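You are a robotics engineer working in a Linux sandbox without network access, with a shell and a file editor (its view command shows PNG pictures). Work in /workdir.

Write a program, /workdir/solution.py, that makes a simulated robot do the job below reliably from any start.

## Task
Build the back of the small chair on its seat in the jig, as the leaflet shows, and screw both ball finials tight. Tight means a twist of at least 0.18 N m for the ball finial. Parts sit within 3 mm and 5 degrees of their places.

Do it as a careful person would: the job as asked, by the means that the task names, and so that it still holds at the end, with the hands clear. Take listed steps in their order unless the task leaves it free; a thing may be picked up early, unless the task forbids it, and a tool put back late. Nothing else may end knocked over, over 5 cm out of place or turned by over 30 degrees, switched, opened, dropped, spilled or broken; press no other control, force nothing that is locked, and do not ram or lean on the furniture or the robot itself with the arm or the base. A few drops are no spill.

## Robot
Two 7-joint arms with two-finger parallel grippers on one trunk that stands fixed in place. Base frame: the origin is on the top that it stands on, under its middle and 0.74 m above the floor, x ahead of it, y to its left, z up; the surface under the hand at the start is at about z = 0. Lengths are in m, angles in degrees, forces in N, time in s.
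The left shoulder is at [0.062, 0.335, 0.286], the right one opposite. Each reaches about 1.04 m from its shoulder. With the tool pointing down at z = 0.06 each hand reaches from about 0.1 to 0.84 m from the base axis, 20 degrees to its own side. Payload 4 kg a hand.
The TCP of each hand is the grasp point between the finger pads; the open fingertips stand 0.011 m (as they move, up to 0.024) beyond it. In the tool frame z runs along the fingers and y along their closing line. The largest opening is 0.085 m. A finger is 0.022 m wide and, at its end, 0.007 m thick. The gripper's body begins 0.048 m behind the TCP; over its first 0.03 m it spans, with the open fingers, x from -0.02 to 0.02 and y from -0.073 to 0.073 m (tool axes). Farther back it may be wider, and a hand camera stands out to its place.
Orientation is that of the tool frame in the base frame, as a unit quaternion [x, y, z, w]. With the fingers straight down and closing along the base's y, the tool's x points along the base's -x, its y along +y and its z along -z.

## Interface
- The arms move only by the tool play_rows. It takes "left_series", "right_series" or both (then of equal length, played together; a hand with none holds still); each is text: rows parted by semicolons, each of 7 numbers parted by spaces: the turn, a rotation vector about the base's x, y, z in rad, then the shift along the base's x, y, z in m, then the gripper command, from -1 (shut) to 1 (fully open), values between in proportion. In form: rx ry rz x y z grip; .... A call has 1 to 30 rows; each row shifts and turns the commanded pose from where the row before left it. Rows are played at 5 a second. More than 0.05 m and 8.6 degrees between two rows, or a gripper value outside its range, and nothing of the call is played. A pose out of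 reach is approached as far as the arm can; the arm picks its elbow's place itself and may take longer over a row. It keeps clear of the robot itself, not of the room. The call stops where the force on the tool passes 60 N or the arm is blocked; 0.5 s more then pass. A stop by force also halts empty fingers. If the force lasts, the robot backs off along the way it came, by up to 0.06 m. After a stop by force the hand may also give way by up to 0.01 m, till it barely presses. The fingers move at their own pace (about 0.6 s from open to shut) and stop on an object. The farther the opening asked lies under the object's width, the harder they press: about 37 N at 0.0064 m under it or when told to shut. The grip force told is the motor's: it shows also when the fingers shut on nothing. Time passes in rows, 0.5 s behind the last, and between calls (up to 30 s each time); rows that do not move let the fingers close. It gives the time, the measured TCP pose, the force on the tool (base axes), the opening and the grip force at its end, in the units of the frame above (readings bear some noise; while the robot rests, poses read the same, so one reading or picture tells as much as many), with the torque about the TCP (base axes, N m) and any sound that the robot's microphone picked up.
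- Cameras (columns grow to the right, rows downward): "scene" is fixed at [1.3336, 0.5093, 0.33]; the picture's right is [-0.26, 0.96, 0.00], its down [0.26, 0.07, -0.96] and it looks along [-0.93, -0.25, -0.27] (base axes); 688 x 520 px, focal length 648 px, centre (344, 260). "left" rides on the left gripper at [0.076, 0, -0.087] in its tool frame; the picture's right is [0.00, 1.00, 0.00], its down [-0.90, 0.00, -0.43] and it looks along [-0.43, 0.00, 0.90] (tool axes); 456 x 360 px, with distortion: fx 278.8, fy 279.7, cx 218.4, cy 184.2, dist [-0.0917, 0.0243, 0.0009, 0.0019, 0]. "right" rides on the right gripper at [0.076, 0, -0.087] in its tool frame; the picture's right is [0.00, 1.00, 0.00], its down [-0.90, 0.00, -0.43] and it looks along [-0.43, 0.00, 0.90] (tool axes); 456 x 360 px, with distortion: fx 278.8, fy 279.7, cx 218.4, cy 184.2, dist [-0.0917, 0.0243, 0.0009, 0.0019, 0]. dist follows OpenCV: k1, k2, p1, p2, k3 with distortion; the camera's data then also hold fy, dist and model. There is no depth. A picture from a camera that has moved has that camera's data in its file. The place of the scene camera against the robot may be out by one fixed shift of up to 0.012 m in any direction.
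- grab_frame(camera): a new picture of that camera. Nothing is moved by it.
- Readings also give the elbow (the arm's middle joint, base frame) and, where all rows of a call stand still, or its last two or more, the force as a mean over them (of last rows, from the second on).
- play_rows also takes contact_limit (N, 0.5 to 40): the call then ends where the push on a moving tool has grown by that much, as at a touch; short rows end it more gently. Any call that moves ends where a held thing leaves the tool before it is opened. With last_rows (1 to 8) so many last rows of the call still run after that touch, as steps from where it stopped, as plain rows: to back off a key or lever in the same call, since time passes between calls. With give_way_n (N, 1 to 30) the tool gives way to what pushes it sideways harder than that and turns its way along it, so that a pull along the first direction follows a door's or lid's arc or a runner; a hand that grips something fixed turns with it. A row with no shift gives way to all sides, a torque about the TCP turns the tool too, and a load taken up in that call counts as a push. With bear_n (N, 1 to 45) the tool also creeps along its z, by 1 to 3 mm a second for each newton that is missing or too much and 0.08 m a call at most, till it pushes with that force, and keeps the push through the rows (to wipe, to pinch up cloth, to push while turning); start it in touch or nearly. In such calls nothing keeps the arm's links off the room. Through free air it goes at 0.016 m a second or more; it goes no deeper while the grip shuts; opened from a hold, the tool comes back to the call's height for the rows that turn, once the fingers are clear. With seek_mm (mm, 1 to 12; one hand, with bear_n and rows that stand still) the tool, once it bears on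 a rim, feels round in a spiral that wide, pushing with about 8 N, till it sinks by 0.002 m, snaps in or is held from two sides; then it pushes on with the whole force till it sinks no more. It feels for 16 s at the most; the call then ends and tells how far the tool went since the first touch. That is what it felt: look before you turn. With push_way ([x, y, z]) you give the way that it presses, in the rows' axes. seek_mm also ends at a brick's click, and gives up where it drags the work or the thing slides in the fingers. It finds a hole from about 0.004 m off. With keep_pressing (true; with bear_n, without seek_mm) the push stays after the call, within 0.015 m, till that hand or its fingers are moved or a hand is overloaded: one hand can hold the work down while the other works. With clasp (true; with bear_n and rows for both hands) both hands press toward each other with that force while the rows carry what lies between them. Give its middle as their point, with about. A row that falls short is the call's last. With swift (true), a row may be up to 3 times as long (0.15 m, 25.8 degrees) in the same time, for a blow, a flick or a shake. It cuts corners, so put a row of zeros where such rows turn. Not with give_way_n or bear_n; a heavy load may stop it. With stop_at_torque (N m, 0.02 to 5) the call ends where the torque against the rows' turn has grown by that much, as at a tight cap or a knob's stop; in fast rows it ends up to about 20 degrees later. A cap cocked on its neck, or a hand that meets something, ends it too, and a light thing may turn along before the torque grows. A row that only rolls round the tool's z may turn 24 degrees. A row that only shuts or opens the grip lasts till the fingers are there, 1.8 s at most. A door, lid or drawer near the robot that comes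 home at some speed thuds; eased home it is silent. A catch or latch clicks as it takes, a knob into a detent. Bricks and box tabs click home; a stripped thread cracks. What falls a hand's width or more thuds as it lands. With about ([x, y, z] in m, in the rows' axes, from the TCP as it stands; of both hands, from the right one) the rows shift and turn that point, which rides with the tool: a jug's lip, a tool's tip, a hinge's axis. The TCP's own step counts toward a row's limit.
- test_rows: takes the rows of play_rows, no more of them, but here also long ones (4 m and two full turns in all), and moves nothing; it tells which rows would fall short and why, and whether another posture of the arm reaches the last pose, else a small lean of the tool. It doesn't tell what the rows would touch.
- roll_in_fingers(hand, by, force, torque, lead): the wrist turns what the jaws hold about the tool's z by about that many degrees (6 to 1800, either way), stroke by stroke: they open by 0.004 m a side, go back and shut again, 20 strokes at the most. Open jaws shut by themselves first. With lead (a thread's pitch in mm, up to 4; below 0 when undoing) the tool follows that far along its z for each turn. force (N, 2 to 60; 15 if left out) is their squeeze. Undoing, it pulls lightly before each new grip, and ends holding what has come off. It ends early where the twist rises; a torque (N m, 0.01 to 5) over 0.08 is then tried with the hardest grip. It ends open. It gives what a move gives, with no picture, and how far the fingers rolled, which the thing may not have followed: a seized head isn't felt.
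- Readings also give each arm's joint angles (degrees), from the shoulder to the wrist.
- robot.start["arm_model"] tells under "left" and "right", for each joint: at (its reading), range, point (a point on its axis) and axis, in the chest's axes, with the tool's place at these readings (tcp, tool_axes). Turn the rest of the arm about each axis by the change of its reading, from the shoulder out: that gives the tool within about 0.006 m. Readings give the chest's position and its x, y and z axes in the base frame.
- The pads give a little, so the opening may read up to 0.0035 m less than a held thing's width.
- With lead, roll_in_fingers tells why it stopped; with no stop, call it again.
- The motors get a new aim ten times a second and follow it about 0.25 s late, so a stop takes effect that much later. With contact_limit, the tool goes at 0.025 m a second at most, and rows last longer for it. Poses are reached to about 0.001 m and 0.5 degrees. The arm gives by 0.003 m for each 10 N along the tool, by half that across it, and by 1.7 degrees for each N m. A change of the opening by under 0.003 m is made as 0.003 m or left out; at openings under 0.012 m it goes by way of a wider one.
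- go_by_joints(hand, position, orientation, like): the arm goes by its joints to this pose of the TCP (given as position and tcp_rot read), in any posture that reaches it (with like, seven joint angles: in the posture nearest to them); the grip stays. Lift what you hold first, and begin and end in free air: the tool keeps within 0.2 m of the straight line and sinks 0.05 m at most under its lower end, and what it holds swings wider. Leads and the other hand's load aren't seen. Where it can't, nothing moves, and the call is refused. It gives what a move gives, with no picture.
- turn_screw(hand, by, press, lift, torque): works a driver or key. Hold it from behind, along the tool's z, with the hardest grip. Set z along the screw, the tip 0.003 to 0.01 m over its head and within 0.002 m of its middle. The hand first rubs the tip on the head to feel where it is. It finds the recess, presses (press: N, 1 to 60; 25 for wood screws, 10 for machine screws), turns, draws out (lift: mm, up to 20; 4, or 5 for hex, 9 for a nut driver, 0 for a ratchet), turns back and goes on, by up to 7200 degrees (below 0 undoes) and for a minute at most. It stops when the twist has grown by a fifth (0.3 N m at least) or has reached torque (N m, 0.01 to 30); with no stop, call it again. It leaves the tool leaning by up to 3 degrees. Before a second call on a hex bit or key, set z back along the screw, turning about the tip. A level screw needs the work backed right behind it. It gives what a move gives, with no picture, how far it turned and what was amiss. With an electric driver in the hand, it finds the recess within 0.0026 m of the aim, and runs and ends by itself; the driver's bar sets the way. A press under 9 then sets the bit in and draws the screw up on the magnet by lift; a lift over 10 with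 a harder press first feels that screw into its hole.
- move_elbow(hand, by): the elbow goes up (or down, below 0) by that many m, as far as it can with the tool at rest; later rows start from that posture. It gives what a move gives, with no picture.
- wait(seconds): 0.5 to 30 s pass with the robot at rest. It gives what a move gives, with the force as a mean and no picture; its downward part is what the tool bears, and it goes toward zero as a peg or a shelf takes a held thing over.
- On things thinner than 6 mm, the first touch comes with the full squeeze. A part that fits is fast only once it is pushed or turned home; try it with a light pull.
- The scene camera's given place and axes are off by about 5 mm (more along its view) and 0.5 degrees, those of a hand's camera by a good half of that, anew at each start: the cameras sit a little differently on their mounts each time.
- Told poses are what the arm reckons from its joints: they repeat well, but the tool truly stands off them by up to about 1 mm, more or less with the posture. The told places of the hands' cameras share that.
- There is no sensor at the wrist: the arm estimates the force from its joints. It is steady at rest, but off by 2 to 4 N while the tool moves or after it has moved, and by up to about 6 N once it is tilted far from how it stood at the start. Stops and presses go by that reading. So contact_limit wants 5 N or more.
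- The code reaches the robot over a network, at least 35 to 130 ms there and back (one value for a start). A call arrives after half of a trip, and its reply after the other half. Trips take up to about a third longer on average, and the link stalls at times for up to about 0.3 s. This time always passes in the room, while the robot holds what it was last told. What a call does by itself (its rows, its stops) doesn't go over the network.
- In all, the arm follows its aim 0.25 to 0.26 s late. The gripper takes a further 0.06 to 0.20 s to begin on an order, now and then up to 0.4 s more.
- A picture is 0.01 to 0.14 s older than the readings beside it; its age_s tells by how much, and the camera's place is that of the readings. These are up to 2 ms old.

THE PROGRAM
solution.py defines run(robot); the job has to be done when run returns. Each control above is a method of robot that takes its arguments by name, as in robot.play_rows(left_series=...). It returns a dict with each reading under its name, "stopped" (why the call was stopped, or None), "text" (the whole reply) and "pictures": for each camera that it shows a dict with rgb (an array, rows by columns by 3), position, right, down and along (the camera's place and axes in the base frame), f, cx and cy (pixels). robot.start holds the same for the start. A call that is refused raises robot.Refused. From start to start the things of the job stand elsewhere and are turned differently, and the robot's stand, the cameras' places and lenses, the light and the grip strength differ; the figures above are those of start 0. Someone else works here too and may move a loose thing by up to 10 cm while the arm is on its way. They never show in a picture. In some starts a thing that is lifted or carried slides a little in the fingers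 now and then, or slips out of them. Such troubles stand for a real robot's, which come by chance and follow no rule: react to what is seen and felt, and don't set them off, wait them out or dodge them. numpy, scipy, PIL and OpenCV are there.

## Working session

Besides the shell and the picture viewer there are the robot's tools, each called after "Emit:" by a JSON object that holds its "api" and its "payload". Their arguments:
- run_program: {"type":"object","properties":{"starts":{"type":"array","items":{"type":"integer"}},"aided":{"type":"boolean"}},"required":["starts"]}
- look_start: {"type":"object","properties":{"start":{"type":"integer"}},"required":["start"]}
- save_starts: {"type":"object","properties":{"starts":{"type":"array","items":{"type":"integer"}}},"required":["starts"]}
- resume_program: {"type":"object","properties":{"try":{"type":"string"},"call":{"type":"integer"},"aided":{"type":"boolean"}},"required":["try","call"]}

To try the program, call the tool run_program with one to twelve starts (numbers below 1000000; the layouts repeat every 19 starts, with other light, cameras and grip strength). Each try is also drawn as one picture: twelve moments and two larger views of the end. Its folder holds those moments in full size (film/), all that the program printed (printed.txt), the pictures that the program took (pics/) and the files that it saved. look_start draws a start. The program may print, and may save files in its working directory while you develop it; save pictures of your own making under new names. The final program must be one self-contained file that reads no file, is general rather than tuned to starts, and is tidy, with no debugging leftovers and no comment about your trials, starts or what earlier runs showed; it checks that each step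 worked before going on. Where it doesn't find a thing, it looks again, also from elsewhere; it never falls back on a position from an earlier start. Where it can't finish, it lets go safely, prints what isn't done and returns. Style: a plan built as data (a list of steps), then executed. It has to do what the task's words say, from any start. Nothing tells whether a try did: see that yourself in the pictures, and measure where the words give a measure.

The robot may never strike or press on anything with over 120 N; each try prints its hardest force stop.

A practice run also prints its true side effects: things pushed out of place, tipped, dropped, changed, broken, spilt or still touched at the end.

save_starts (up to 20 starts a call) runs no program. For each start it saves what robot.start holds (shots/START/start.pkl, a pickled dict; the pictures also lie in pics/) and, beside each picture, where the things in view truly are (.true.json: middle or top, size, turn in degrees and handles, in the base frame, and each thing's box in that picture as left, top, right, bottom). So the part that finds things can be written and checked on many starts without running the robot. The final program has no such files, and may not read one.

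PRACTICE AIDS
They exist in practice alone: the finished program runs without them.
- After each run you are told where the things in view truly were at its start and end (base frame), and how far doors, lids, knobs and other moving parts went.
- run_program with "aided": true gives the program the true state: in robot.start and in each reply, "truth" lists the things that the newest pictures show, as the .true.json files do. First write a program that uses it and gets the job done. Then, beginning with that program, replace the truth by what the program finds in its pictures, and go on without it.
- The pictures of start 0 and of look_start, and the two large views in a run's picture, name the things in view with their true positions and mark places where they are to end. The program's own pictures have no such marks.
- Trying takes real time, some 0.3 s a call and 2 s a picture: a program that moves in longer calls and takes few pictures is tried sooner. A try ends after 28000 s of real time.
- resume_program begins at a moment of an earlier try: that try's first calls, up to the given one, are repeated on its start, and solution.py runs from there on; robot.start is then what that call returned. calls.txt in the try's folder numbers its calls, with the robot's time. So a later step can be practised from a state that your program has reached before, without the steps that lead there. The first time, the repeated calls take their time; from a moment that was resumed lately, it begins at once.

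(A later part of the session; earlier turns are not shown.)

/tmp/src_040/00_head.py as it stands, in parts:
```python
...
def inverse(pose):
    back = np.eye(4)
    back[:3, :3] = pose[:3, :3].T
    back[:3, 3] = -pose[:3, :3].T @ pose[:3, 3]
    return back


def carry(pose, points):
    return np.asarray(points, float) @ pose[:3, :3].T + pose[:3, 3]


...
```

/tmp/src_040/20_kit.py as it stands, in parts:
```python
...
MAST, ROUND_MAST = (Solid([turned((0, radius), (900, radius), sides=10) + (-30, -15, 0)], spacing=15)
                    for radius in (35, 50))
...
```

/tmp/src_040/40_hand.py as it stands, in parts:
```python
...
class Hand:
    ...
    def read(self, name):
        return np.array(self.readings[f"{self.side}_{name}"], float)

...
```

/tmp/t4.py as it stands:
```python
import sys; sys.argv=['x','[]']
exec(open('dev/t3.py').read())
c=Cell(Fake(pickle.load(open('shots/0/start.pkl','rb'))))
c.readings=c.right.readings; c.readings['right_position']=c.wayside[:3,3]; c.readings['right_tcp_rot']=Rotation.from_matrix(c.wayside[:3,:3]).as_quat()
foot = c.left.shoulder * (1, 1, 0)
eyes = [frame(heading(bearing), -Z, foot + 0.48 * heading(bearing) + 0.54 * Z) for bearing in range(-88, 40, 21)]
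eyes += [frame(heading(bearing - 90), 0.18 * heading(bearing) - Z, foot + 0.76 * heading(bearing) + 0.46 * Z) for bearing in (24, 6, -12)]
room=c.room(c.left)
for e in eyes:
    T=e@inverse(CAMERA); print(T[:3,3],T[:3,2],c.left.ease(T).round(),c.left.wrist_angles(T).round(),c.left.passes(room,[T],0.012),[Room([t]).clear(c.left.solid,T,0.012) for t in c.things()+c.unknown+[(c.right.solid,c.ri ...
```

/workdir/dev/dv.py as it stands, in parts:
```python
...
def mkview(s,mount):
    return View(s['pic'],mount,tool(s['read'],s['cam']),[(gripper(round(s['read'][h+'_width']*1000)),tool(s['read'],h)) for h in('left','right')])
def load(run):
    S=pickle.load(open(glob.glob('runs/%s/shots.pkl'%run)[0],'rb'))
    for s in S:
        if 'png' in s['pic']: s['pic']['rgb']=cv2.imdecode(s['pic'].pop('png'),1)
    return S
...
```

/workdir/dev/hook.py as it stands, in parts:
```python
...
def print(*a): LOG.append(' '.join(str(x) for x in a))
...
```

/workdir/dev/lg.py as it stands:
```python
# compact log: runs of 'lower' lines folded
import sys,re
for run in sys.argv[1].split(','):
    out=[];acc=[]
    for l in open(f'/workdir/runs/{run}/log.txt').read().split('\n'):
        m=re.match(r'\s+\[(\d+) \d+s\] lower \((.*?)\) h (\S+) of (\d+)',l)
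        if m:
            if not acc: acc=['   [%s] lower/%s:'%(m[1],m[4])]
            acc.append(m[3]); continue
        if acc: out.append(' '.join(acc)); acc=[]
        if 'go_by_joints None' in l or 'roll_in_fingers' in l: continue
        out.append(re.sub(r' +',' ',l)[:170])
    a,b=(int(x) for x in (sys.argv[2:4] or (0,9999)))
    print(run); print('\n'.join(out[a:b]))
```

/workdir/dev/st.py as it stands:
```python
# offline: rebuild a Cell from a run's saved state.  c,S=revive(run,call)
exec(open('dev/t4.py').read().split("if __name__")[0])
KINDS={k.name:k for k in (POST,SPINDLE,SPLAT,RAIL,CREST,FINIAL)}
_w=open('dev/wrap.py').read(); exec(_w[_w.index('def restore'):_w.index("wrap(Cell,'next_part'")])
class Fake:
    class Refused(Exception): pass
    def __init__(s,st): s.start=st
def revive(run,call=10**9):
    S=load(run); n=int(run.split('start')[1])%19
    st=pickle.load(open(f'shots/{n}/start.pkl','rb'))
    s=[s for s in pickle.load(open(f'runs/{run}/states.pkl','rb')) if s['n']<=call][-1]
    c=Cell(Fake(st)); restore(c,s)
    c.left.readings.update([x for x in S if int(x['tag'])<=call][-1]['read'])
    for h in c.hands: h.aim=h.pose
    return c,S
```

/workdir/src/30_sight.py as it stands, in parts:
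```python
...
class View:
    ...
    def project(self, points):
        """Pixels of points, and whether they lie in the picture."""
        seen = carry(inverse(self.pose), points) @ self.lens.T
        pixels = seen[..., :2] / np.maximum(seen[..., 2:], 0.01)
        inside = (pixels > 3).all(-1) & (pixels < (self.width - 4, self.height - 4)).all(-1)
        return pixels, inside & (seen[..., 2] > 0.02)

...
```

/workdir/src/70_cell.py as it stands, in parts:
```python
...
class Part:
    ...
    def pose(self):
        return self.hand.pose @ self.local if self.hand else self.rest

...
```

Emit:
{"api": "run_program", "payload": {"starts": [162,163,164,165,166,167,168,169,170,171], "aided": true}}

```text
start 162: the program ran to its end; ended at 4073 s after 2639 calls; force stops 0; side effects: none; picture: runs/043_start162/film.png
truly, at the start (base frame, m): chair post middle [0.049, -0.12, 0.123], turned 45.0 degrees; chair post middle [0.099, -0.071, 0.123], turned 45.0 degrees; lower back rail middle [0.525, 0.217, 0.01], turned 137.0 degrees; turned spindle middle [0.073, -0.188, 0.084], turned 45.0 degrees; turned spindle middle [0.105, -0.157, 0.084], turned 45.0 degrees; turned spindle middle [0.136, -0.126, 0.084], turned 45.0 degrees; turned spindle middle [0.167, -0.095, 0.084], turned 45.0 degrees; vase splat middle [0.17, -0.191, 0.084], turned 45.0 degrees; arched crest rail middle [0.565, 0.277, 0.023], turned 142.0 degrees; ball finial middle [0.545, 0.404, 0.013], turned 65.0 degrees; ball finial middle [0.615, 0.438, 0.013], turned -121.0 degrees; small chair seat middle [0.361, 0.064, 0.025], turned 45.0 degrees; leaflet middle [0.352, 0.52, 0.133], turned 29.0 degrees
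truly, at the end (base frame, m): chair post middle [0.205, 0.042, 0.136], turned -135.0 degrees; chair post middle [0.382, 0.219, 0.136], turned -135.0 degrees; lower back rail middle [0.293, 0.131, 0.081], turned 45.0 degrees; turned spindle middle [0.042, -0.069, 0.008], turned -38.0 degrees; turned spindle middle [0.256, 0.093, 0.151], turned -60.0 degrees; turned spindle middle [0.33, 0.167, 0.151], turned 105.0 degrees; turned spindle middle [0.355, 0.193, 0.151], turned 180.0 degrees; vase splat middle [0.293, 0.131, 0.151], turned -135.0 degrees; arched crest rail middle [0.293, 0.131, 0.235], turned -135.0 degrees; ball finial middle [0.382, 0.219, 0.267], turned -116.0 degrees; ball finial middle [0.205, 0.042, 0.267], turned -76.0 degrees; small chair seat middle [0.361, 0.063, 0.025], turned 45.0 degrees

start 163: the program ran to its end; ended at 2703 s after 1732 calls; force stops 0; side effects: none; picture: runs/043_start163/film.png
truly, at the start (base frame, m): chair post middle [0.12, -0.05, 0.123], turned 45.0 degrees; chair post middle [0.17, 0.0, 0.123], turned 45.0 degrees; lower back rail middle [0.583, 0.304, 0.01], turned 130.0 degrees; turned spindle middle [0.144, -0.117, 0.084], turned 45.0 degrees; turned spindle middle [0.175, -0.086, 0.084], turned 45.0 degrees; turned spindle middle [0.206, -0.055, 0.084], turned 45.0 degrees; turned spindle middle [0.238, -0.024, 0.084], turned 45.0 degrees; vase splat middle [0.24, -0.12, 0.084], turned 45.0 degrees; arched crest rail middle [0.644, 0.36, 0.023], turned 135.0 degrees; ball finial middle [0.737, 0.349, 0.013], turned 124.0 degrees; ball finial middle [0.43, 0.356, 0.013], turned -52.0 degrees; leaflet middle [0.371, 0.561, 0.133], turned 55.0 degrees; small chair seat middle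 [0.431, 0.134, 0.025], turned 45.0 degrees
truly, at the end (base frame, m): chair post middle [0.276, 0.113, 0.136], turned 45.0 degrees; chair post middle [0.453, 0.29, 0.136], turned -45.0 degrees; lower back rail middle [0.364, 0.201, 0.081], turned 45.0 degrees; turned spindle middle [0.303, 0.139, 0.151], turned 151.0 degrees; turned spindle middle [0.084, 0.059, 0.008], turned -112.0 degrees; turned spindle middle [0.401, 0.238, 0.151], turned -52.0 degrees; turned spindle middle [0.427, 0.263, 0.151], turned -60.0 degrees; vase splat middle [0.364, 0.201, 0.151], turned -135.0 degrees; arched crest rail middle [0.364, 0.201, 0.235], turned 45.0 degrees; ball finial middle [0.276, 0.113, 0.267], turned -106.0 degrees; ball finial middle [0.453, 0.29, 0.267], turned -137.0 degrees; small chair seat middle [0.431, 0.134, 0.025], turned 45.0 degrees

start 164: the program ran to its end; ended at 2215 s after 1392 calls; force stops 0; side effects: none; picture: runs/043_start164/film.png
truly, at the start (base frame, m): chair post middle [0.12, -0.05, 0.123], turned 45.0 degrees; chair post middle [0.17, 0.0, 0.123], turned 45.0 degrees; lower back rail middle [0.787, 0.517, 0.01], turned 168.0 degrees; turned spindle middle [0.144, -0.117, 0.084], turned 45.0 degrees; turned spindle middle [0.175, -0.086, 0.084], turned 45.0 degrees; turned spindle middle [0.206, -0.055, 0.084], turned 45.0 degrees; turned spindle middle [0.238, -0.024, 0.084], turned 45.0 degrees; vase splat middle [0.24, -0.12, 0.084], turned 45.0 degrees; arched crest rail middle [0.638, 0.327, 0.023], turned 138.0 degrees; ball finial middle [0.649, 0.195, 0.013], turned -64.0 degrees; ball finial middle [0.65, 0.432, 0.013], turned 166.0 degrees; small chair seat middle [0.431, 0.134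, 0.025], turned 45.0 degrees; leaflet middle [0.419, 0.638, 0.133], turned 37.0 degrees
truly, at the end (base frame, m): chair post middle [0.275, 0.113, 0.136], turned 45.0 degrees; chair post middle [0.452, 0.29, 0.136], turned 45.0 degrees; lower back rail middle [0.363, 0.201, 0.081], turned -135.0 degrees; turned spindle middle [0.301, 0.139, 0.151], turned 69.0 degrees; turned spindle middle [0.327, 0.164, 0.151], turned -135.0 degrees; turned spindle middle [0.4, 0.238, 0.151], turned 0.0 degrees; turned spindle middle [0.425, 0.263, 0.151], turned 15.0 degrees; vase splat middle [0.363, 0.201, 0.151], turned -135.0 degrees; arched crest rail middle [0.363, 0.201, 0.235], turned -135.0 degrees; ball finial middle [0.275, 0.113, 0.267], turned -42.0 degrees; ball finial middle [0.452, 0.29, 0.267], turned 78.0 degrees; small chair seat middle [0.431, 0.134, 0.025], turned 45.0 degrees

start 165: the program ran to its end; ended at 2809 s after 1783 calls; force stops 0; side effects: none; picture: runs/043_start165/film.png
truly, at the start (base frame, m): chair post middle [0.12, -0.05, 0.123], turned 45.0 degrees; chair post middle [0.17, 0.0, 0.123], turned 45.0 degrees; lower back rail middle [0.581, 0.314, 0.01], turned 128.0 degrees; turned spindle middle [0.144, -0.117, 0.084], turned 45.0 degrees; turned spindle middle [0.175, -0.086, 0.084], turned 45.0 degrees; turned spindle middle [0.206, -0.055, 0.084], turned 45.0 degrees; turned spindle middle [0.238, -0.024, 0.084], turned 45.0 degrees; vase splat middle [0.24, -0.12, 0.084], turned 45.0 degrees; arched crest rail middle [0.635, 0.361, 0.023], turned 136.0 degrees; ball finial middle [0.702, 0.386, 0.013], turned 75.0 degrees; ball finial middle [0.651, 0.433, 0.013], turned 155.0 degrees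; leaflet middle [0.407, 0.591, 0.133], turned 54.0 degrees; small chair seat middle [0.431, 0.134, 0.025], turned 45.0 degrees
truly, at the end (base frame, m): chair post middle [0.276, 0.114, 0.136], turned -135.0 degrees; chair post middle [0.453, 0.29, 0.136], turned 46.0 degrees; lower back rail middle [0.365, 0.202, 0.081], turned 45.0 degrees; turned spindle middle [0.302, 0.14, 0.151], turned 22.0 degrees; turned spindle middle [0.328, 0.165, 0.151], turned -164.0 degrees; turned spindle middle [0.402, 0.239, 0.151], turned 61.0 degrees; turned spindle middle [0.427, 0.264, 0.151], turned 59.0 degrees; vase splat middle [0.365, 0.202, 0.151], turned -135.0 degrees; arched crest rail middle [0.364, 0.202, 0.235], turned 45.0 degrees; ball finial middle [0.275, 0.114, 0.267], turned 126.0 degrees; ball finial middle [0.453, 0.29, 0.267], turned 41.0 degrees; small chair seat middle [0.431, 0.135, 0.025], turned 45.0 degrees

start 166: the program ran to its end; ended at 2928 s after 1858 calls; force stops 0; side effects: none; picture: runs/043_start166/film.png
truly, at the start (base frame, m): chair post middle [0.12, -0.05, 0.123], turned 45.0 degrees; chair post middle [0.17, 0.0, 0.123], turned 45.0 degrees; lower back rail middle [0.56, 0.345, 0.01], turned 135.0 degrees; turned spindle middle [0.144, -0.117, 0.084], turned 45.0 degrees; turned spindle middle [0.175, -0.086, 0.084], turned 45.0 degrees; turned spindle middle [0.206, -0.055, 0.084], turned 45.0 degrees; turned spindle middle [0.238, -0.024, 0.084], turned 45.0 degrees; vase splat middle [0.24, -0.12, 0.084], turned 45.0 degrees; arched crest rail middle [0.666, 0.408, 0.023], turned 121.0 degrees; ball finial middle [0.754, 0.502, 0.013], turned -47.0 degrees; ball finial middle [0.698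, 0.527, 0.013], turned -95.0 degrees; leaflet middle [0.366, 0.584, 0.133], turned 36.0 degrees; small chair seat middle [0.431, 0.134, 0.025], turned 45.0 degrees
truly, at the end (base frame, m): chair post middle [0.276, 0.113, 0.136], turned -135.0 degrees; chair post middle [0.453, 0.29, 0.136], turned -135.0 degrees; lower back rail middle [0.364, 0.201, 0.081], turned 45.0 degrees; turned spindle middle [0.302, 0.139, 0.151], turned -30.0 degrees; turned spindle middle [0.328, 0.165, 0.151], turned -30.0 degrees; turned spindle middle [0.401, 0.238, 0.151], turned 0.0 degrees; turned spindle middle [0.427, 0.264, 0.151], turned 20.0 degrees; vase splat middle [0.365, 0.201, 0.151], turned -135.0 degrees; arched crest rail middle [0.364, 0.201, 0.235], turned 45.0 degrees; ball finial middle [0.276, 0.113, 0.267], turned 62.0 degrees; ball finial middle [0.453, 0.29, 0.267], turned -160.0 degrees; small chair seat middle [0.431, 0.134, 0.025], turned 45.0 degrees

start 167: the program ran to its end; ended at 3304 s after 2086 calls; force stops 0; side effects: none; picture: runs/043_start167/film.png
truly, at the start (base frame, m): chair post middle [0.12, -0.05, 0.123], turned 45.0 degrees; chair post middle [0.17, 0.0, 0.123], turned 45.0 degrees; lower back rail middle [0.574, 0.297, 0.01], turned 137.0 degrees; turned spindle middle [0.144, -0.117, 0.084], turned 45.0 degrees; turned spindle middle [0.175, -0.086, 0.084], turned 45.0 degrees; turned spindle middle [0.206, -0.055, 0.084], turned 45.0 degrees; turned spindle middle [0.238, -0.024, 0.084], turned 45.0 degrees; vase splat middle [0.24, -0.12, 0.084], turned 45.0 degrees; arched crest rail middle [0.648, 0.371, 0.023], turned 148.0 degrees; ball finial middle [0.735, 0.479, 0.013], turned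 136.0 degrees; ball finial middle [0.715, 0.417, 0.013], turned 123.0 degrees; leaflet middle [0.467, 0.64, 0.133], turned 36.0 degrees; small chair seat middle [0.431, 0.134, 0.025], turned 45.0 degrees
truly, at the end (base frame, m): chair post middle [0.276, 0.113, 0.136], turned -135.0 degrees; chair post middle [0.453, 0.29, 0.136], turned -45.0 degrees; lower back rail middle [0.364, 0.201, 0.081], turned -135.0 degrees; turned spindle middle [0.302, 0.14, 0.151], turned -150.0 degrees; turned spindle middle [0.327, 0.165, 0.151], turned -135.0 degrees; turned spindle middle [0.401, 0.238, 0.151], turned 48.0 degrees; turned spindle middle [0.427, 0.263, 0.151], turned 47.0 degrees; vase splat middle [0.364, 0.201, 0.151], turned 45.0 degrees; arched crest rail middle [0.364, 0.201, 0.235], turned -135.0 degrees; ball finial middle [0.276, 0.113, 0.267], turned 90.0 degrees; ball finial middle [0.453, 0.29, 0.267], turned 125.0 degrees; small chair seat middle [0.431, 0.134, 0.025], turned 45.0 degrees

start 168: the program ran to its end; ended at 2045 s after 1363 calls; force stops 0; side effects: none; picture: runs/043_start168/film.png
truly, at the start (base frame, m): chair post middle [0.085, -0.085, 0.123], turned 45.0 degrees; chair post middle [0.134, -0.035, 0.123], turned 45.0 degrees; lower back rail middle [0.581, 0.248, 0.01], turned 135.0 degrees; turned spindle middle [0.109, -0.153, 0.084], turned 45.0 degrees; turned spindle middle [0.14, -0.122, 0.084], turned 45.0 degrees; turned spindle middle [0.171, -0.091, 0.084], turned 45.0 degrees; turned spindle middle [0.202, -0.059, 0.084], turned 45.0 degrees; vase splat middle [0.205, -0.156, 0.084], turned 45.0 degrees; arched crest rail middle [0.578, 0.348, 0.023], turned 145.0 degrees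; ball finial middle [0.665, 0.467, 0.013], turned -138.0 degrees; ball finial middle [0.693, 0.338, 0.013], turned 109.0 degrees; leaflet middle [0.371, 0.523, 0.133], turned 47.0 degrees; small chair seat middle [0.396, 0.099, 0.025], turned 45.0 degrees
truly, at the end (base frame, m): chair post middle [0.241, 0.078, 0.136], turned 45.0 degrees; chair post middle [0.417, 0.255, 0.136], turned 45.0 degrees; lower back rail middle [0.329, 0.166, 0.081], turned -135.0 degrees; turned spindle middle [0.267, 0.103, 0.151], turned 90.0 degrees; turned spindle middle [0.292, 0.129, 0.151], turned 71.0 degrees; turned spindle middle [0.365, 0.203, 0.151], turned 46.0 degrees; turned spindle middle [0.391, 0.229, 0.151], turned -60.0 degrees; vase splat middle [0.329, 0.166, 0.151], turned -135.0 degrees; arched crest rail middle [0.329, 0.166, 0.235], turned -135.0 degrees; ball finial middle [0.241, 0.078, 0.267], turned -170.0 degrees; ball finial middle [0.417, 0.255, 0.267], turned -5.0 degrees; small chair seat middle [0.396, 0.099, 0.025], turned 45.0 degrees

start 169: the program ran to its end; ended at 2839 s after 1727 calls; force stops 0; side effects: none; picture: runs/043_start169/film.png
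truly, at the start (base frame, m): chair post middle [0.085, -0.085, 0.123], turned 45.0 degrees; chair post middle [0.134, -0.035, 0.123], turned 45.0 degrees; lower back rail middle [0.654, 0.347, 0.01], turned 126.0 degrees; turned spindle middle [0.109, -0.153, 0.084], turned 45.0 degrees; turned spindle middle [0.14, -0.122, 0.084], turned 45.0 degrees; turned spindle middle [0.171, -0.091, 0.084], turned 45.0 degrees; turned spindle middle [0.202, -0.059, 0.084], turned 45.0 degrees; vase splat middle [0.205, -0.156, 0.084], turned 45.0 degrees; arched crest rail middle [0.573, 0.289, 0.023], turned 143.0 degrees; ball finial middle [0.467, 0.297, 0.013], turned 52.0 degrees; ball finial middle [0.404, 0.361, 0.013], turned -94.0 degrees; leaflet middle [0.4, 0.615, 0.133], turned 43.0 degrees; small chair seat middle [0.396, 0.099, 0.025], turned 45.0 degrees
truly, at the end (base frame, m): chair post middle [0.241, 0.077, 0.136], turned -135.0 degrees; chair post middle [0.417, 0.254, 0.136], turned 45.0 degrees; lower back rail middle [0.329, 0.166, 0.081], turned 45.0 degrees; turned spindle middle [0.053, -0.011, 0.008], turned -17.0 degrees; turned spindle middle [0.292, 0.129, 0.151], turned 60.0 degrees; turned spindle middle [0.366, 0.203, 0.151], turned 45.0 degrees; turned spindle middle [0.391, 0.228, 0.151], turned 0.0 degrees; vase splat middle [0.329, 0.166, 0.151], turned 45.0 degrees; arched crest rail middle [0.329, 0.166, 0.235], turned -135.0 degrees; ball finial middle [0.416, 0.254, 0.267], turned -106.0 degrees; ball finial middle [0.241, 0.078, 0.267], turned -144.0 degrees; small chair seat middle [0.396, 0.099, 0.025], turned 45.0 degrees

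start 170: the program ran to its end; ended at 783 s after 420 calls; force stops 0; side effects: none; picture: runs/043_start170/film.png
truly, at the start (base frame, m): chair post middle [0.12, -0.05, 0.123], turned 45.0 degrees; chair post middle [0.17, 0.0, 0.123], turned 45.0 degrees; lower back rail middle [0.599, 0.274, 0.01], turned 136.0 degrees; turned spindle middle [0.144, -0.117, 0.084], turned 45.0 degrees; turned spindle middle [0.175, -0.086, 0.084], turned 45.0 degrees; turned spindle middle [0.206, -0.055, 0.084], turned 45.0 degrees; turned spindle middle [0.238, -0.024, 0.084], turned 45.0 degrees; vase splat middle [0.24, -0.12, 0.084], turned 45.0 degrees; arched crest rail middle [0.636, 0.385, 0.023], turned -29.0 degrees; ball finial middle [0.84, 0.348, 0.013], turned -103.0 degrees; ball finial middle [0.774, 0.441, 0.013], turned -102.0 degrees; leaflet middle [0.395, 0.605, 0.133], turned 38.0 degrees; small chair seat middle [0.431, 0.134, 0.025], turned 45.0 degrees
truly, at the end (base frame, m): chair post middle [0.12, -0.05, 0.123], turned 45.0 degrees; chair post middle [0.447, 0.148, 0.047], turned 56.0 degrees; lower back rail middle [0.599, 0.274, 0.01], turned 136.0 degrees; turned spindle middle [0.144, -0.117, 0.084], turned 45.0 degrees; turned spindle middle [0.175, -0.086, 0.084], turned 45.0 degrees; turned spindle middle [0.206, -0.055, 0.084], turned 45.0 degrees; turned spindle middle [0.238, -0.024, 0.084], turned 45.0 degrees; vase splat middle [0.24, -0.12, 0.084], turned 45.0 degrees; arched crest rail middle [0.636, 0.385, 0.023], turned -29.0 degrees; ball finial middle [0.84, 0.348, 0.013], turned -103.0 degrees; ball finial middle [0.774, 0.441, 0.013], turned -102.0 degrees

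start 171: the program ran to its end; ended at 2430 s after 1582 calls; force stops 0; side effects: none; picture: runs/043_start171/film.png
truly, at the start (base frame, m): chair post middle [0.12, -0.05, 0.123], turned 45.0 degrees; chair post middle [0.17, 0.0, 0.123], turned 45.0 degrees; lower back rail middle [0.611, 0.271, 0.01], turned -44.0 degrees; turned spindle middle [0.144, -0.117, 0.084], turned 45.0 degrees; turned spindle middle [0.175, -0.086, 0.084], turned 45.0 degrees; turned spindle middle [0.206, -0.055, 0.084], turned 45.0 degrees; turned spindle middle [0.238, -0.024, 0.084], turned 45.0 degrees; vase splat middle [0.24, -0.12, 0.084], turned 45.0 degrees; arched crest rail middle [0.699, 0.371, 0.023], turned -67.0 degrees; ball finial middle [0.853, 0.418, 0.013], turned -98.0 degrees; ball finial middle [0.391, 0.351, 0.013], turned 32.0 degrees; leaflet middle [0.41, 0.599, 0.133], turned 39.0 degrees; small chair seat middle [0.431, 0.134, 0.025], turned 45.0 degrees
truly, at the end (base frame, m): chair post middle [0.276, 0.113, 0.136], turned -135.0 degrees; chair post middle [0.453, 0.29, 0.136], turned 45.0 degrees; lower back rail middle [0.365, 0.202, 0.081], turned -135.0 degrees; turned spindle middle [0.303, 0.139, 0.151], turned 120.0 degrees; turned spindle middle [0.328, 0.165, 0.151], turned -132.0 degrees; turned spindle middle [0.401, 0.238, 0.151], turned -105.0 degrees; turned spindle middle [0.426, 0.264, 0.151], turned 60.0 degrees; vase splat middle [0.365, 0.202, 0.151], turned -135.0 degrees; arched crest rail middle [0.365, 0.201, 0.235], turned -135.0 degrees; ball finial middle [0.276, 0.113, 0.267], turned -55.0 degrees; ball finial middle [0.453, 0.29, 0.267], turned -24.0 degrees; small chair seat middle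 [0.431, 0.134, 0.025], turned 45.0 degrees
```

```bash
cd /workdir; for s in 162 163 164 165 166 167 168 169 170 171; do echo == $s; grep -E "^DROP (spindle|post)|GIVEN|nudged|^[a-z ]*: " runs/043_start$s/log.txt | grep -v "^done\|slipped out" | cut -c1-130 | sed 's/  */ /g; s/lane //'; done
```

```text
== 162
DROP post row 8 at [-145 93 89] -> [([-162, 93, 141], 0)]
DROP post row 9 at [-200 93 105] -> [([-92, 106, 46], 90)]
 [271 440s] nudged post [-92 104 46] -> [-105 97 46]
 [300 486s] nudged post [-92 104 46] -> [-100 117 46]
 [324 515s] nudged post [-100 111 44] -> [-87 118 44]
 [382 617s] nudged post [-99 109 48] -> [-112 101 48]
 [405 647s] nudged post [-99 109 46] -> [-112 101 46]
 [429 679s] nudged post [-100 109 46] -> [-113 101 46]
second post: the post does not come to sit in its place
 [448 703s] nudged post [-100 109 46] -> [-87 116 46]
 [470 727s] nudged post [-99 111 45] -> [-112 103 45]
 [491 754s] nudged post [-100 109 46] -> [-87 101 46]
 [513 782s] nudged post [-99 109 46] -> [-112 102 46]
 [537 815s] nudged post [-100 109 46] -> [-87 116 46]
 [560 841s] nudged post [-99 109 47] -> [-86 117 47]
second post: the post does not come to sit in its place
 [581 865s] nudged post [-100 111 46] -> [-113 103 46]
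 [603 894s] nudged post [-99 109 46] -> [-112 101 46]
 [624 922s] nudged post [-100 109 46] -> [-87 101 46]
 [651 956s] nudged post [-100 109 46] -> [-87 117 46]
 [673 982s] nudged post [-100 111 45] -> [-87 103 45]
 [696 1009s] nudged post [-99 109 46] -> [-86 117 46]
second post: the post does not come to sit in its place
 [723 1043s] nudged post [-100 111 45] -> [-87 118 45]
 [747 1076s] nudged post [-99 112 44] -> [-92 125 44]
 [951 1403s] nudged lower rail [209 -73 30] -> [202 -86 30]
 [1015 1519s] nudged lower rail [208 -71 31] -> [200 -84 31]
 [1077 1637s] nudged lower rail [211 -75 29] -> [211 -90 29]
 [1104 1688s] nudged lower rail [209 -73 30] -> [209 -88 30]
 [1132 1736s] nudged lower rail [209 -74 30] -> [204 -60 30]
 [1159 1776s] nudged lower rail [209 -68 30] -> [209 -53 30]
lower rail: the lower rail does not come to sit in its place
 [1182 1807s] nudged lower rail [210 -68 30] -> [202 -81 30]
 [1247 1928s] nudged lower rail [210 -68 29] -> [210 -83 29]
 [1272 1973s] nudged lower rail [210 -68 29] -> [203 -81 29]
 [1331 2092s] nudged lower rail [210 -68 29] -> [203 -81 29]
 [1390 2212s] nudged lower rail [210 -68 30] -> [210 -83 30]
 [1414 2256s] nudged lower rail [210 -67 30] -> [203 -80 30]
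lower rail: the lower rail does not come to sit in its place
 [1470 2364s] nudged lower rail [209 -67 30] -> [209 -37 30]
DROP spindle row 1 at [-233 23 75] -> [([-259, -62, 31], 93)]
DROP spindle row 0 at [-293 26 74] -> [([-269, -46, 31], 93)]
DROP spindle row 7 at [-220 92 73] -> [([-229, 204, 8], 92)]
fourth spindle: the fingers met something over the spindle
DROP spindle row 3 at [-339 64 74] -> [([-319, 133, 8], 92)]
fourth spindle: there is no way to grasp the spindle
fourth spindle: there is no way to grasp the spindle
GIVEN UP fourth spindle
splat: the splat is no longer where it was
splat: the splat is nowhere to be seen
== 163
DROP post row 7 at [-145 91 89] -> [([-274, 152, 13], 94)]
DROP post row 3 at [-350 91 44] -> [([-350, 91, 123], 0)]
DROP spindle row 4 at [-234 97 74] -> [([-242, 170, 19], 103)]
DROP spindle row 6 at [-241 130 74] -> [([-202, 195, 8], 92)]
DROP spindle row 3 at [-304 69 74] -> [([-299, 194, 8], 92)]
third spindle: the fingers met something over the spindle
third spindle: the fingers met something over the spindle
third spindle: the fingers met something over the spindle
third spindle: the fingers met something over the spindle
third spindle: the fingers met something over the spindle
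third spindle: the fingers met something over the spindle
third spindle: the fingers met something over the spindle
third spindle: the fingers met something over the spindle
third spindle: the fingers met something over the spindle
third spindle: the fingers met something over the spindle
third spindle: the fingers met something over the spindle
GIVEN UP third spindle
DROP spindle row 8 at [-271 132 74] -> [([-222, 174, 8], 92)]
splat: the splat is no longer where it was
== 164
DROP post row 4 at [-279 90 44] -> [([-280, 90, 123], 0)]
DROP post row 3 at [-350 91 44] -> [([-350, 90, 123], 0)]
lower rail: the lower rail is no longer where it was
DROP spindle row 9 at [-214 183 59] -> [([-198, 250, 8], 92)]
DROP spindle row 1 at [-284 42 74] -> [([-208, 121, 8], 92)]
DROP spindle row 7 at [-259 127 74] -> [([-204, 181, 8], 92)]
DROP spindle row 0 at [-381 25 75] -> [([-380, 25, 84], 0)]
== 165
DROP post row 4 at [-279 90 44] -> [([-280, 91, 123], 0)]
DROP post row 8 at [-218 92 104] -> [([-243, 102, 140], 10)]
second post: the left hand did not arrive: out of reach
DROP spindle row 0 at [-177 185 50] -> [([-112, 185, 8], 92)]
first spindle: the spindle is no longer where it was
DROP spindle row 0 at [-293 25 74] -> [([-223, 30, 32], 91)]
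DROP spindle row 2 at [-315 54 74] -> [([-255, 94, 31], 93)]
DROP spindle row 1 at [-366 38 74] -> [([-381, 26, 84], 0)]
splat: the splat does not go in
== 166
DROP post row 9 at [-106 93 89] -> [([-99, 96, 149], 18)]
first post: the left hand did not arrive: out of reach
DROP post row 0 at [-350 90 90] -> [([-350, 90, 123], 0)]
second post: the left hand did not arrive: out of reach
DROP spindle row 8 at [-217 168 59] -> [([-184, 233, 8], 92)]
DROP spindle row 10 at [-214 185 59] -> [([-183, 248, 8], 92)]
DROP spindle row 2 at [-315 54 74] -> [([-265, 62, 32], 92)]
DROP spindle row 8 at [-271 131 74] -> [([-204, 202, 8], 92)]
 [1056 1791s] nudged splat [-262 -90 18] -> [-247 -90 18]
 [1112 1864s] nudged splat [-257 -92 17] -> [-257 -122 17]
 [1170 1947s] nudged splat [-257 -93 17] -> [-257 -108 17]
 [1236 2034s] nudged splat [-257 -92 17] -> [-257 -107 17]
 [1293 2106s] nudged splat [-256 -91 17] -> [-264 -104 17]
splat: the splat does not come to sit in its place
== 167
DROP post row 10 at [-87 92 90] -> [([-70, 80, 148], 21)]
first post: the left hand did not arrive: out of reach
DROP post row 1 at [-350 90 104] -> [([-351, 90, 123], 0)]
second post: the left hand did not arrive: out of reach
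first spindle: the spindle is no longer where it was
DROP spindle row 0 at [-248 27 75] -> [([-249, 25, 84], 0)]
DROP spindle row 6 at [-240 131 74] -> [([-207, 186, 8], 92)]
DROP spindle row 6 at [-270 112 74] -> [([-247, 163, 19], 103)]
DROP spindle row 9 at [-256 145 73] -> [([-191, 182, 8], 92)]
splat: the splat is no longer where it was
splat: the splat finds nothing to bear on
== 168
DROP post row 3 at [-280 90 43] -> [([-280, 91, 123], 0)]
DROP post row 4 at [-350 89 44] -> [([-350, 91, 123], 0)]
DROP spindle row 4 at [-232 96 75] -> [([-224, 168, 19], 103)]
DROP spindle row 3 at [-293 25 44] -> [([-294, 25, 84], 0)]
DROP spindle row 3 at [-303 69 74] -> [([-296, 177, 8], 92)]
DROP spindle row 8 at [-270 133 75] -> [([-224, 176, 8], 92)]
second finial: the finial is no longer where it was
== 169
DROP post row 7 at [-145 92 90] -> [([-167, 92, 141], 0)]
DROP post row 1 at [-350 91 104] -> [([-350, 91, 123], 0)]
second post: the left hand did not arrive: out of reach
DROP spindle row 9 at [-214 185 60] -> [([-192, 252, 8], 92)]
DROP spindle row 10 at [-215 184 59] -> [([-214, 188, 72], 0)]
DROP spindle row 11 at [-328 35 74] -> [([-337, 26, 84], 0)]
DROP spindle row 3 at [-339 65 74] -> [([-321, 165, 8], 92)]
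fourth spindle: the fingers met something over the spindle
fourth spindle: the fingers met something over the spindle
fourth spindle: the fingers met something over the spindle
fourth spindle: the fingers met something over the spindle
fourth spindle: the fingers met something over the spindle
fourth spindle: the fingers met something over the spindle
fourth spindle: the fingers met something over the spindle
fourth spindle: the fingers met something over the spindle
fourth spindle: the fingers met something over the spindle
fourth spindle: the fingers met something over the spindle
fourth spindle: the fingers met something over the spindle
GIVEN UP fourth spindle
second finial: the finial is no longer where it was
== 170
DROP post row 6 at [-165 91 89] -> [([-201, -40, 10], 92)]
 [145 270s] nudged post [-202 -41 10] -> [-204 -71 10]
first post: the post is nowhere to be seen
first post: the post is nowhere to be seen
not done: first post, second post, lower rail, first spindle, second spindle, third spindle, fourth spindle, splat, crest rail, fi
== 171
DROP post row 3 at [-279 90 44] -> [([-281, 91, 123], 0)]
DROP post row 10 at [-219 93 104] -> [([-125, 135, 27], 83)]
DROP spindle row 0 at [-249 25 75] -> [([-251, 26, 84], 0)]
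DROP spindle row 0 at [-176 186 50] -> [([-83, 314, 8], 92)]
second spindle: the spindle does not go in
DROP spindle row 8 at [-248 141 74] -> [([-215, 206, 8], 92)]
DROP spindle row 7 at [-282 118 74] -> [([-262, 193, 8], 92)]
```

```bash
cd /workdir; python3 dev/lg.py 043_start170
```

```text
043_start170
 [8] move_elbow None : [[1.0, 0.0, 0.0], [0.0, 1.0, 0.0], [0.0, 0.0, 1.0]]
 [52] move_elbow None : [[1.0, 0.0, 0.0], [0.0, 1.0, 0.0], [0.0, 0.0, 1.0]]
 [64 87s] search lower rail [('0.80', 2142)]
 [64 87s] search crest rail [('0.76', 1597)]
 [64 87s] search finial [('0.75', 290), ('0.75', 183)]
 [64 87s] search finial [('0.75', 183)]
 [79 136s] jig [432.6 133.7 0. ] yaw 45.06 rack [-314.9 25.2 -0. ] 44.88 lost []
 [79 136s] left [-0.7 -2.3 4.5] [ 0.06 0.56 -0.11] cast 0.02
 [79 136s] right [-2. 3.9 1.7] [0.24 0.13 0.29] cast 0.00
done: find the jig and the parts
 [88 154s] picked post tilt 45 cost 5.0 open 33 width 24.1
DROP post lane row 6 at [-165 91 89] -> [([-201, -40, 10], 92)]
 [94 166s] follow failed 24 goal [0.47 0.3 0.13] [-0.5 -0.5 -0.71] miss [-202.1 -208.3 7. ] 0.3 q [ 5. 44. -35. 129. -45. 30. -36.] [ -6. 36. -26. 120. -31. 53. -38.] min
first post: the post slipped out of the fingers
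 [107] move_elbow None : [[1.0, 0.0, 0.0], [0.0, 1.0, 0.0], [0.0, 0.0, 1.0]]
 [119 206s] search post [('0.86', 706), ('0.86', 706), ('0.86', 706)]
 [135 253s] confirm post True q0.72 n565 err[-0.1 -1. 0.1] tilt92/92
FOUND post [-202 -41 10] up [-0.08 -1. -0.03]
 [145 270s] nudged post [-202 -41 10] -> [-204 -71 10]
 [156 282s] confirm post True q0.73 n572 err[-0.2 -0.2 0.1] tilt92/92
 [165 297s] picked post tilt 2 cost 3.2 open 26 width 16.8
   [174] lower/0: -1.6
 [192 338s] confirm post False q0.59 n597 err[-0.1 0.5 2. ] tilt92/90
 [218 385s] search post [('0.56', 795), ('0.56', 796), ('0.56', 752)]
 [237 429s] confirm post True q0.64 n597 err[ 0.7 -1. 0.1] tilt92/92
FOUND post [ -1 -42 47] up [-0.87 -0.5 -0.03]
 [244] move_elbow None : [[1.0, 0.0, 0.0], [0.0, 1.0, 0.0], [0.0, 0.0, 1.0]]
 [250 454s] picked post tilt 47 cost 2.9 open 46 width 24.1
 [252] STOP stopped in row 13 (left hand): the held thing left the tool; the commanded pose is now the measured one
 [253 458s] follow failed 27 goal [0.46 0.3 0.13] [-0.5 -0.5 -0.71] miss [ 10.2 -74.3 -1. ] 54.9 q [ 54. 52. 13. 91. 32. 67. -139.] [ 18. 37. -4. 92. 13. 65. -90.] min ea
first post: the post slipped out of the fingers
 [278 495s] search post []
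 [296 540s] search post []
 [330 604s] search post []
first post: the post is nowhere to be seen
 [351 646s] search post []
 [368 687s] search post [('0.55', 1438), ('0.53', 1406)]
 [386 747s] confirm post False q0.50 n542 err[ 0. -0.5 -4.5] tilt92/91
 [420 783s] search post []
first post: the post is nowhere to be seen
not done: first post, second post, lower rail, first spindle, second spindle, third spindle, fourth spindle, splat, crest rail, first finial, second finial
 [420 783s] end; cpu 224
```

```bash
cd /workdir; for s in 163 169 162; do python3 dev/lg.py 043_start$s | grep -A7 -E "DROP spindle lane row 3" | cut -c1-150; done; cat dev/pm.py
```

```text
DROP spindle lane row 3 at [-304 69 74] -> [([-299, 194, 8], 92)]
 [595 996s] follow failed 14 goal [0.15 0.11 0.18] [ 0. 0. -1.] miss [ 18.8 -145.5 23.7] 0.2 q [ 77. 25. 3. 101. -2. 54. -133.] [ 76. 16. 4. 108. -1. 
third spindle: the spindle slipped out of the fingers
 [622 1033s] search spindle [('0.88', 563), ('0.88', 563), ('0.88', 563)]
 [639 1069s] confirm spindle True q0.89 n437 err[-0.1 0. -0.3] tilt92/92
FOUND spindle [-299 194 8] up [ 0.91 0.41 -0.03]
 [645] move_elbow None : [[1.0, 0.0, 0.0], [0.0, 1.0, 0.0], [0.0, 0.0, 1.0]]
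third spindle: the fingers met something over the spindle
DROP spindle lane row 3 at [-339 65 74] -> [([-321, 165, 8], 92)]
 [712 1245s] follow failed 16 goal [0.11 0.08 0.18] [ 0. 0. -1.] miss [ -4. -173.1 24.5] 11.3 q [ 65. 35. -31. 89. 20. 61. 4.] [ 59. 26. -34. 98. 17. 
fourth spindle: the spindle slipped out of the fingers
 [732 1267s] search spindle [('0.92', 574), ('0.91', 571), ('0.91', 571)]
 [740] move_elbow None : [[1.0, 0.0, 0.0], [0.0, 1.0, 0.0], [0.0, 0.0, 1.0]]
 [745 1297s] confirm spindle True q0.78 n429 err[ 0.2 -0.8 -0.3] tilt92/92
FOUND spindle [-321 165 8] up [ 0.92 0.38 -0.03]
 [749] move_elbow None : [[1.0, 0.0, 0.0], [0.0, 1.0, 0.0], [0.0, 0.0, 1.0]]
DROP spindle lane row 3 at [-339 64 74] -> [([-319, 133, 8], 92)]
 [1977 3157s] follow failed 16 goal [0.08 0.04 0.18] [-0. -0. -1.] miss [ -2.3 -172.8 24.2] 5.8 q [ 97. 35. 15. 84. -10. 62. -132.] [ 98. 26. 15. 94. 
fourth spindle: the spindle slipped out of the fingers
 [1996 3182s] search spindle [('0.94', 395), ('0.92', 400), ('0.93', 397)]
 [2010 3210s] confirm spindle True q0.85 n387 err[ 1.6 -1.5 -0.3] tilt92/92
FOUND spindle [-319 130 8] up [ 1. 0.07 -0.03]
fourth spindle: there is no way to grasp the spindle
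 [2017 3222s] confirm spindle True q0.84 n373 err[ 1.9 -1.8 -0.3] tilt92/92
# usage: pm.py RUN "tags or a-b" cols scale
import sys,cv2,glob,pickle,numpy as np
run=sys.argv[1]; cols=int(sys.argv[3]) if len(sys.argv)>3 else 3; sc=float(sys.argv[4]) if len(sys.argv)>4 else 1
want=[]
for w in sys.argv[2].split():
    a=[int(x) for x in w.split('-')]; want+=range(a[0],a[-1]+1)
ims=[]
for s in pickle.load(open(glob.glob('runs/%s/shots.pkl'%run)[0],'rb')):
    if int(s['tag']) in want:
        im=cv2.imdecode(s['pic']['png'],1)[...,::-1]; im=cv2.resize((255*(im/255.)**0.8).astype(np.uint8),(int(456*sc),int(360*sc)),interpolation=cv2.INTER_CUBIC if sc>1 else cv2.INTER_AREA); cv2.putText(im,s['tag']+s['cam'][0],(3,14),0,0.5,(0,255,255),1); ims.append(im)
while len(ims)%cols: ims.append(ims[0]*0)
cv2.imwrite('/tmp/m.png',np.vstack([np.hstack(ims[i:i+cols]) for i in range(0,len(ims),cols)]))
```

```bash
cd /workdir; python3 dev/pm.py 043_start163 "623-690" 3 1; cat > /tmp/a.py <<'E'
import sys; sys.argv=['x']
exec(open('dev/st.py').read())
for run in ('043_start163','043_start169'):
    ST=pickle.load(open(f'runs/{run}/states.pkl','rb')); sh=ST[-1]['shunned']
    for T in sh: print(run,(T[:3,3]*1000).round(),'z',T[:3,2].round(2),'x',T[:3,0].round(2))
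E
OMP_NUM_THREADS=1 python3 /tmp/a.py
```

```text
043_start163 [73. 30. 29.] z [-0.01 -0.03 -1.  ] x [ 0.36  0.93 -0.03]
043_start163 [73. 30. 29.] z [-0.01 -0.03 -1.  ] x [ 0.36  0.93 -0.03]
043_start163 [69.  5. 30.] z [-0.25  0.07 -0.97] x [-0.35 -0.93  0.03]
043_start163 [69.  5. 30.] z [-0.25  0.07 -0.97] x [ 0.36  0.93 -0.03]
043_start163 [73. 30. 29.] z [-0.01 -0.03 -1.  ] x [ 0.36  0.93 -0.03]
043_start163 [69.  5. 30.] z [-0.25  0.07 -0.97] x [-0.36 -0.93  0.03]
043_start163 [69.  5. 30.] z [-0.25  0.07 -0.97] x [ 0.35  0.93 -0.03]
043_start163 [73. 30. 29.] z [-0.01 -0.03 -1.  ] x [ 0.36  0.93 -0.03]
043_start163 [69.  5. 30.] z [-0.25  0.07 -0.97] x [-0.36 -0.93  0.03]
043_start163 [69.  5. 30.] z [-0.25  0.07 -0.97] x [ 0.36  0.93 -0.03]
043_start163 [73. 30. 29.] z [-0.01 -0.03 -1.  ] x [ 0.36  0.93 -0.03]
043_start163 [368.  29.  70.] z [-0.35 -0.69 -0.64] x [ 0.44  0.48 -0.76]
043_start169 [228.  64.  66.] z [ 0.5   0.5  -0.71] x [-0.5  -0.5  -0.71]
043_start169 [71. 30. 28.] z [-0.01 -0.03 -1.  ] x [ 0.39  0.92 -0.03]
043_start169 [71. 30. 28.] z [-0.01 -0.03 -1.  ] x [ 0.39  0.92 -0.03]
043_start169 [71. 30. 28.] z [-0.01 -0.03 -1.  ] x [ 0.39  0.92 -0.03]
043_start169 [71. 30. 28.] z [-0.01 -0.03 -1.  ] x [ 0.39  0.92 -0.03]
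043_start169 [71. 30. 28.] z [-0.01 -0.03 -1.  ] x [ 0.39  0.92 -0.03]
043_start169 [71. 30. 28.] z [-0.01 -0.03 -1.  ] x [ 0.39  0.92 -0.03]
043_start169 [71. 30. 28.] z [-0.01 -0.03 -1.  ] x [ 0.39  0.92 -0.03]
043_start169 [71. 30. 28.] z [-0.01 -0.03 -1.  ] x [ 0.39  0.92 -0.03]
043_start169 [71. 30. 28.] z [-0.01 -0.03 -1.  ] x [ 0.39  0.92 -0.03]
043_start169 [71. 30. 28.] z [-0.01 -0.03 -1.  ] x [ 0.39  0.92 -0.03]
043_start169 [71. 30. 28.] z [-0.01 -0.03 -1.  ] x [ 0.39  0.92 -0.03]
043_start169 [543. 310.  28.] z [-0.24 -0.65 -0.72] x [ 0.25  0.67 -0.7 ]
```

View /tmp/m.png

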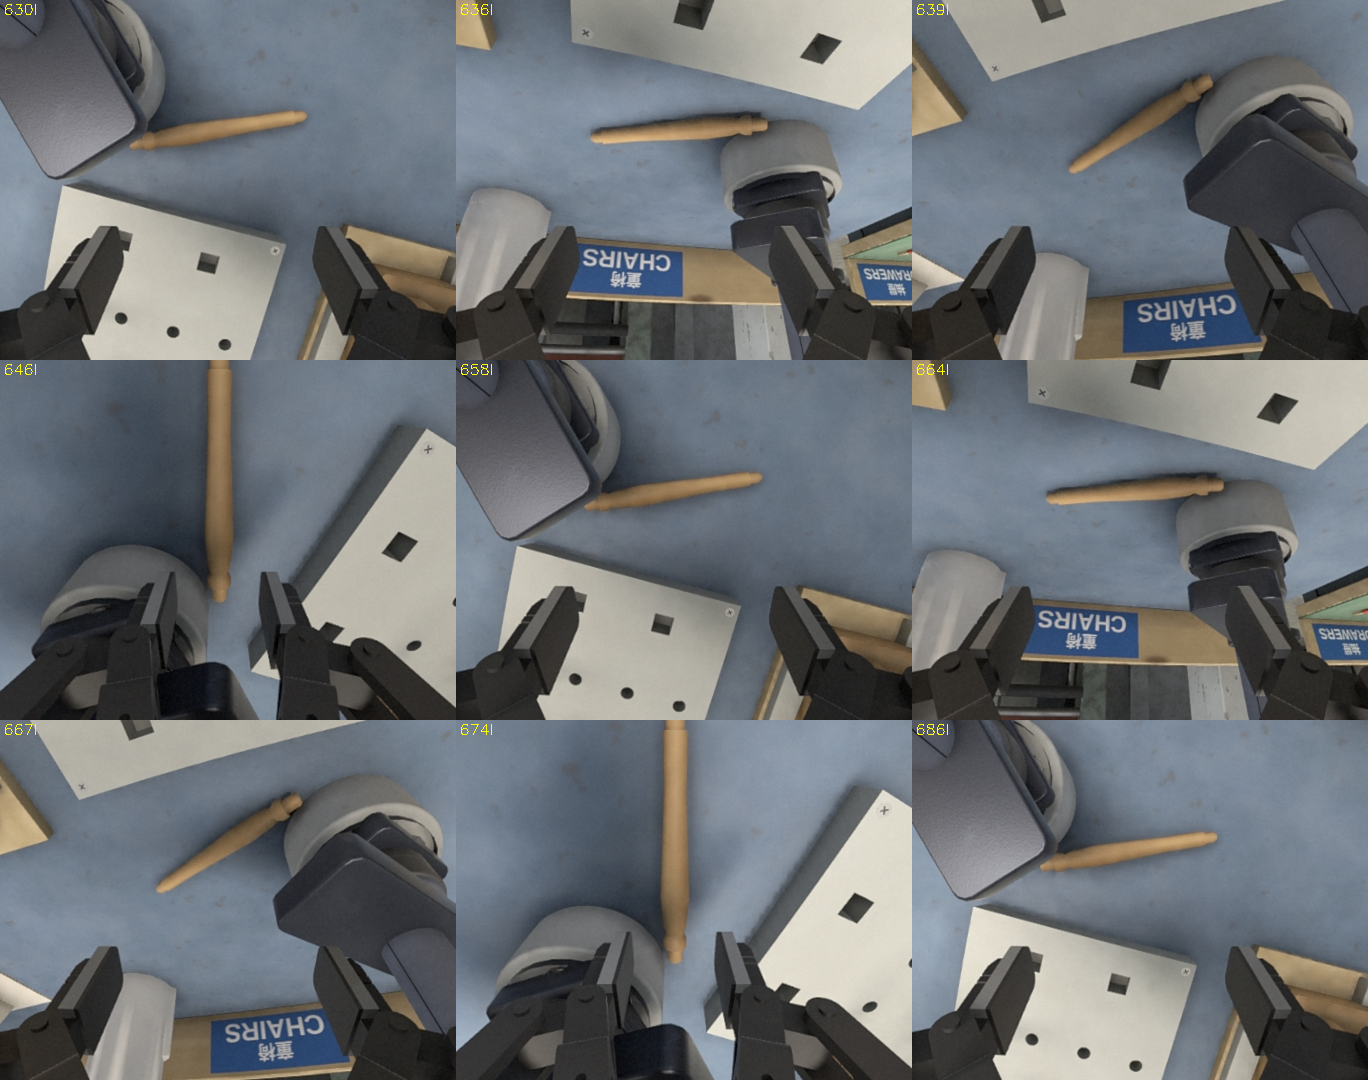

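```bash
cd /workdir; cat > dev/mast.py <<'E'
# overlay of the mast model on pictures: mast.py "run:tag ..." 
import sys; A=sys.argv[1:]; sys.argv=['x']
exec(open('dev/st.py').read())
if len(A)>1: exec(open(A[1]).read())
ims=[]; cache={}
for w in A[0].split():
    run,tag=w.split(':')
    if run not in cache: cache={run:revive(run)}
    c,S=cache[run]; s=[s for s in S if int(s['tag'])==int(tag)][0]; v=mkview(s,(c.left if s['cam']=='left' else c.right).mount); sc=1.5
    im=cv2.resize((255*(v.rgb[...,::-1]/255.)**0.65).astype(np.uint8),None,fx=sc,fy=sc,interpolation=cv2.INTER_CUBIC)
    for piece in MAST.pieces:
        if piece[:,2].max()>0.5: piece=np.minimum(piece,(9,9,0.3))
        if carry(inverse(v.pose),piece)[:,2].min()>0.01: cv2.polylines(im,[cv2.convexHull(np.round(v.project(piece)[0]*sc).astype(np.int32))],True,(0,255,0),1)
    cv2.putText(im,w[-7:]+str((v.pose[:3,3]*1000).round()),(3,14),0,0.5,(0,255,255),1); ims.append(im)
while len(ims)%2: ims.append(ims[0]*0)
cv2.imwrite('/tmp/m.png',np.vstack([np.hstack(ims[i:i+2]) for i in range(0,len(ims),2)]))
E
cat > /tmp/a.py <<'E'
import sys; sys.argv=['x']
exec(open('dev/st.py').read())
for run in ('043_start163','043_start162','040_start156'):
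    c,S=revive(run); out=[]
    for s in S:
        v=mkview(s,c.left.mount) if s['cam']=='left' else None
        if v is None: continue
        px,ins=v.project(np.array([(-.03,-.015,0),(-.03,-.015,.2),(0.03,0,.14)]))
        if ins.all() and (px[:,1]<235).all(): out.append((s['tag'],(v.pose[:3,3]*1000).round().astype(int).tolist()))
    print(run,out[:40])
E
OMP_NUM_THREADS=1 python3 /tmp/a.py
```

```text
043_start163 [('622', [169, 195, 356]), ('930', [148, -193, 357]), ('937', [197, -54, 415]), ('1041', [338, 271, 269]), ('1714', [339, 223, 339]), ('1729', [340, 222, 330])]
043_start162 [('233', [154, -116, 416]), ('1830', [89, -116, 418]), ('1982', [192, 66, 358]), ('1991', [93, -98, 431])]
040_start156 []
```

```bash
cd /workdir; OMP_NUM_THREADS=1 python3 dev/mast.py "043_start163:622 043_start163:930 043_start163:1041 043_start163:639 043_start162:1982 043_start162:1991"
```

```text
(no output)
```

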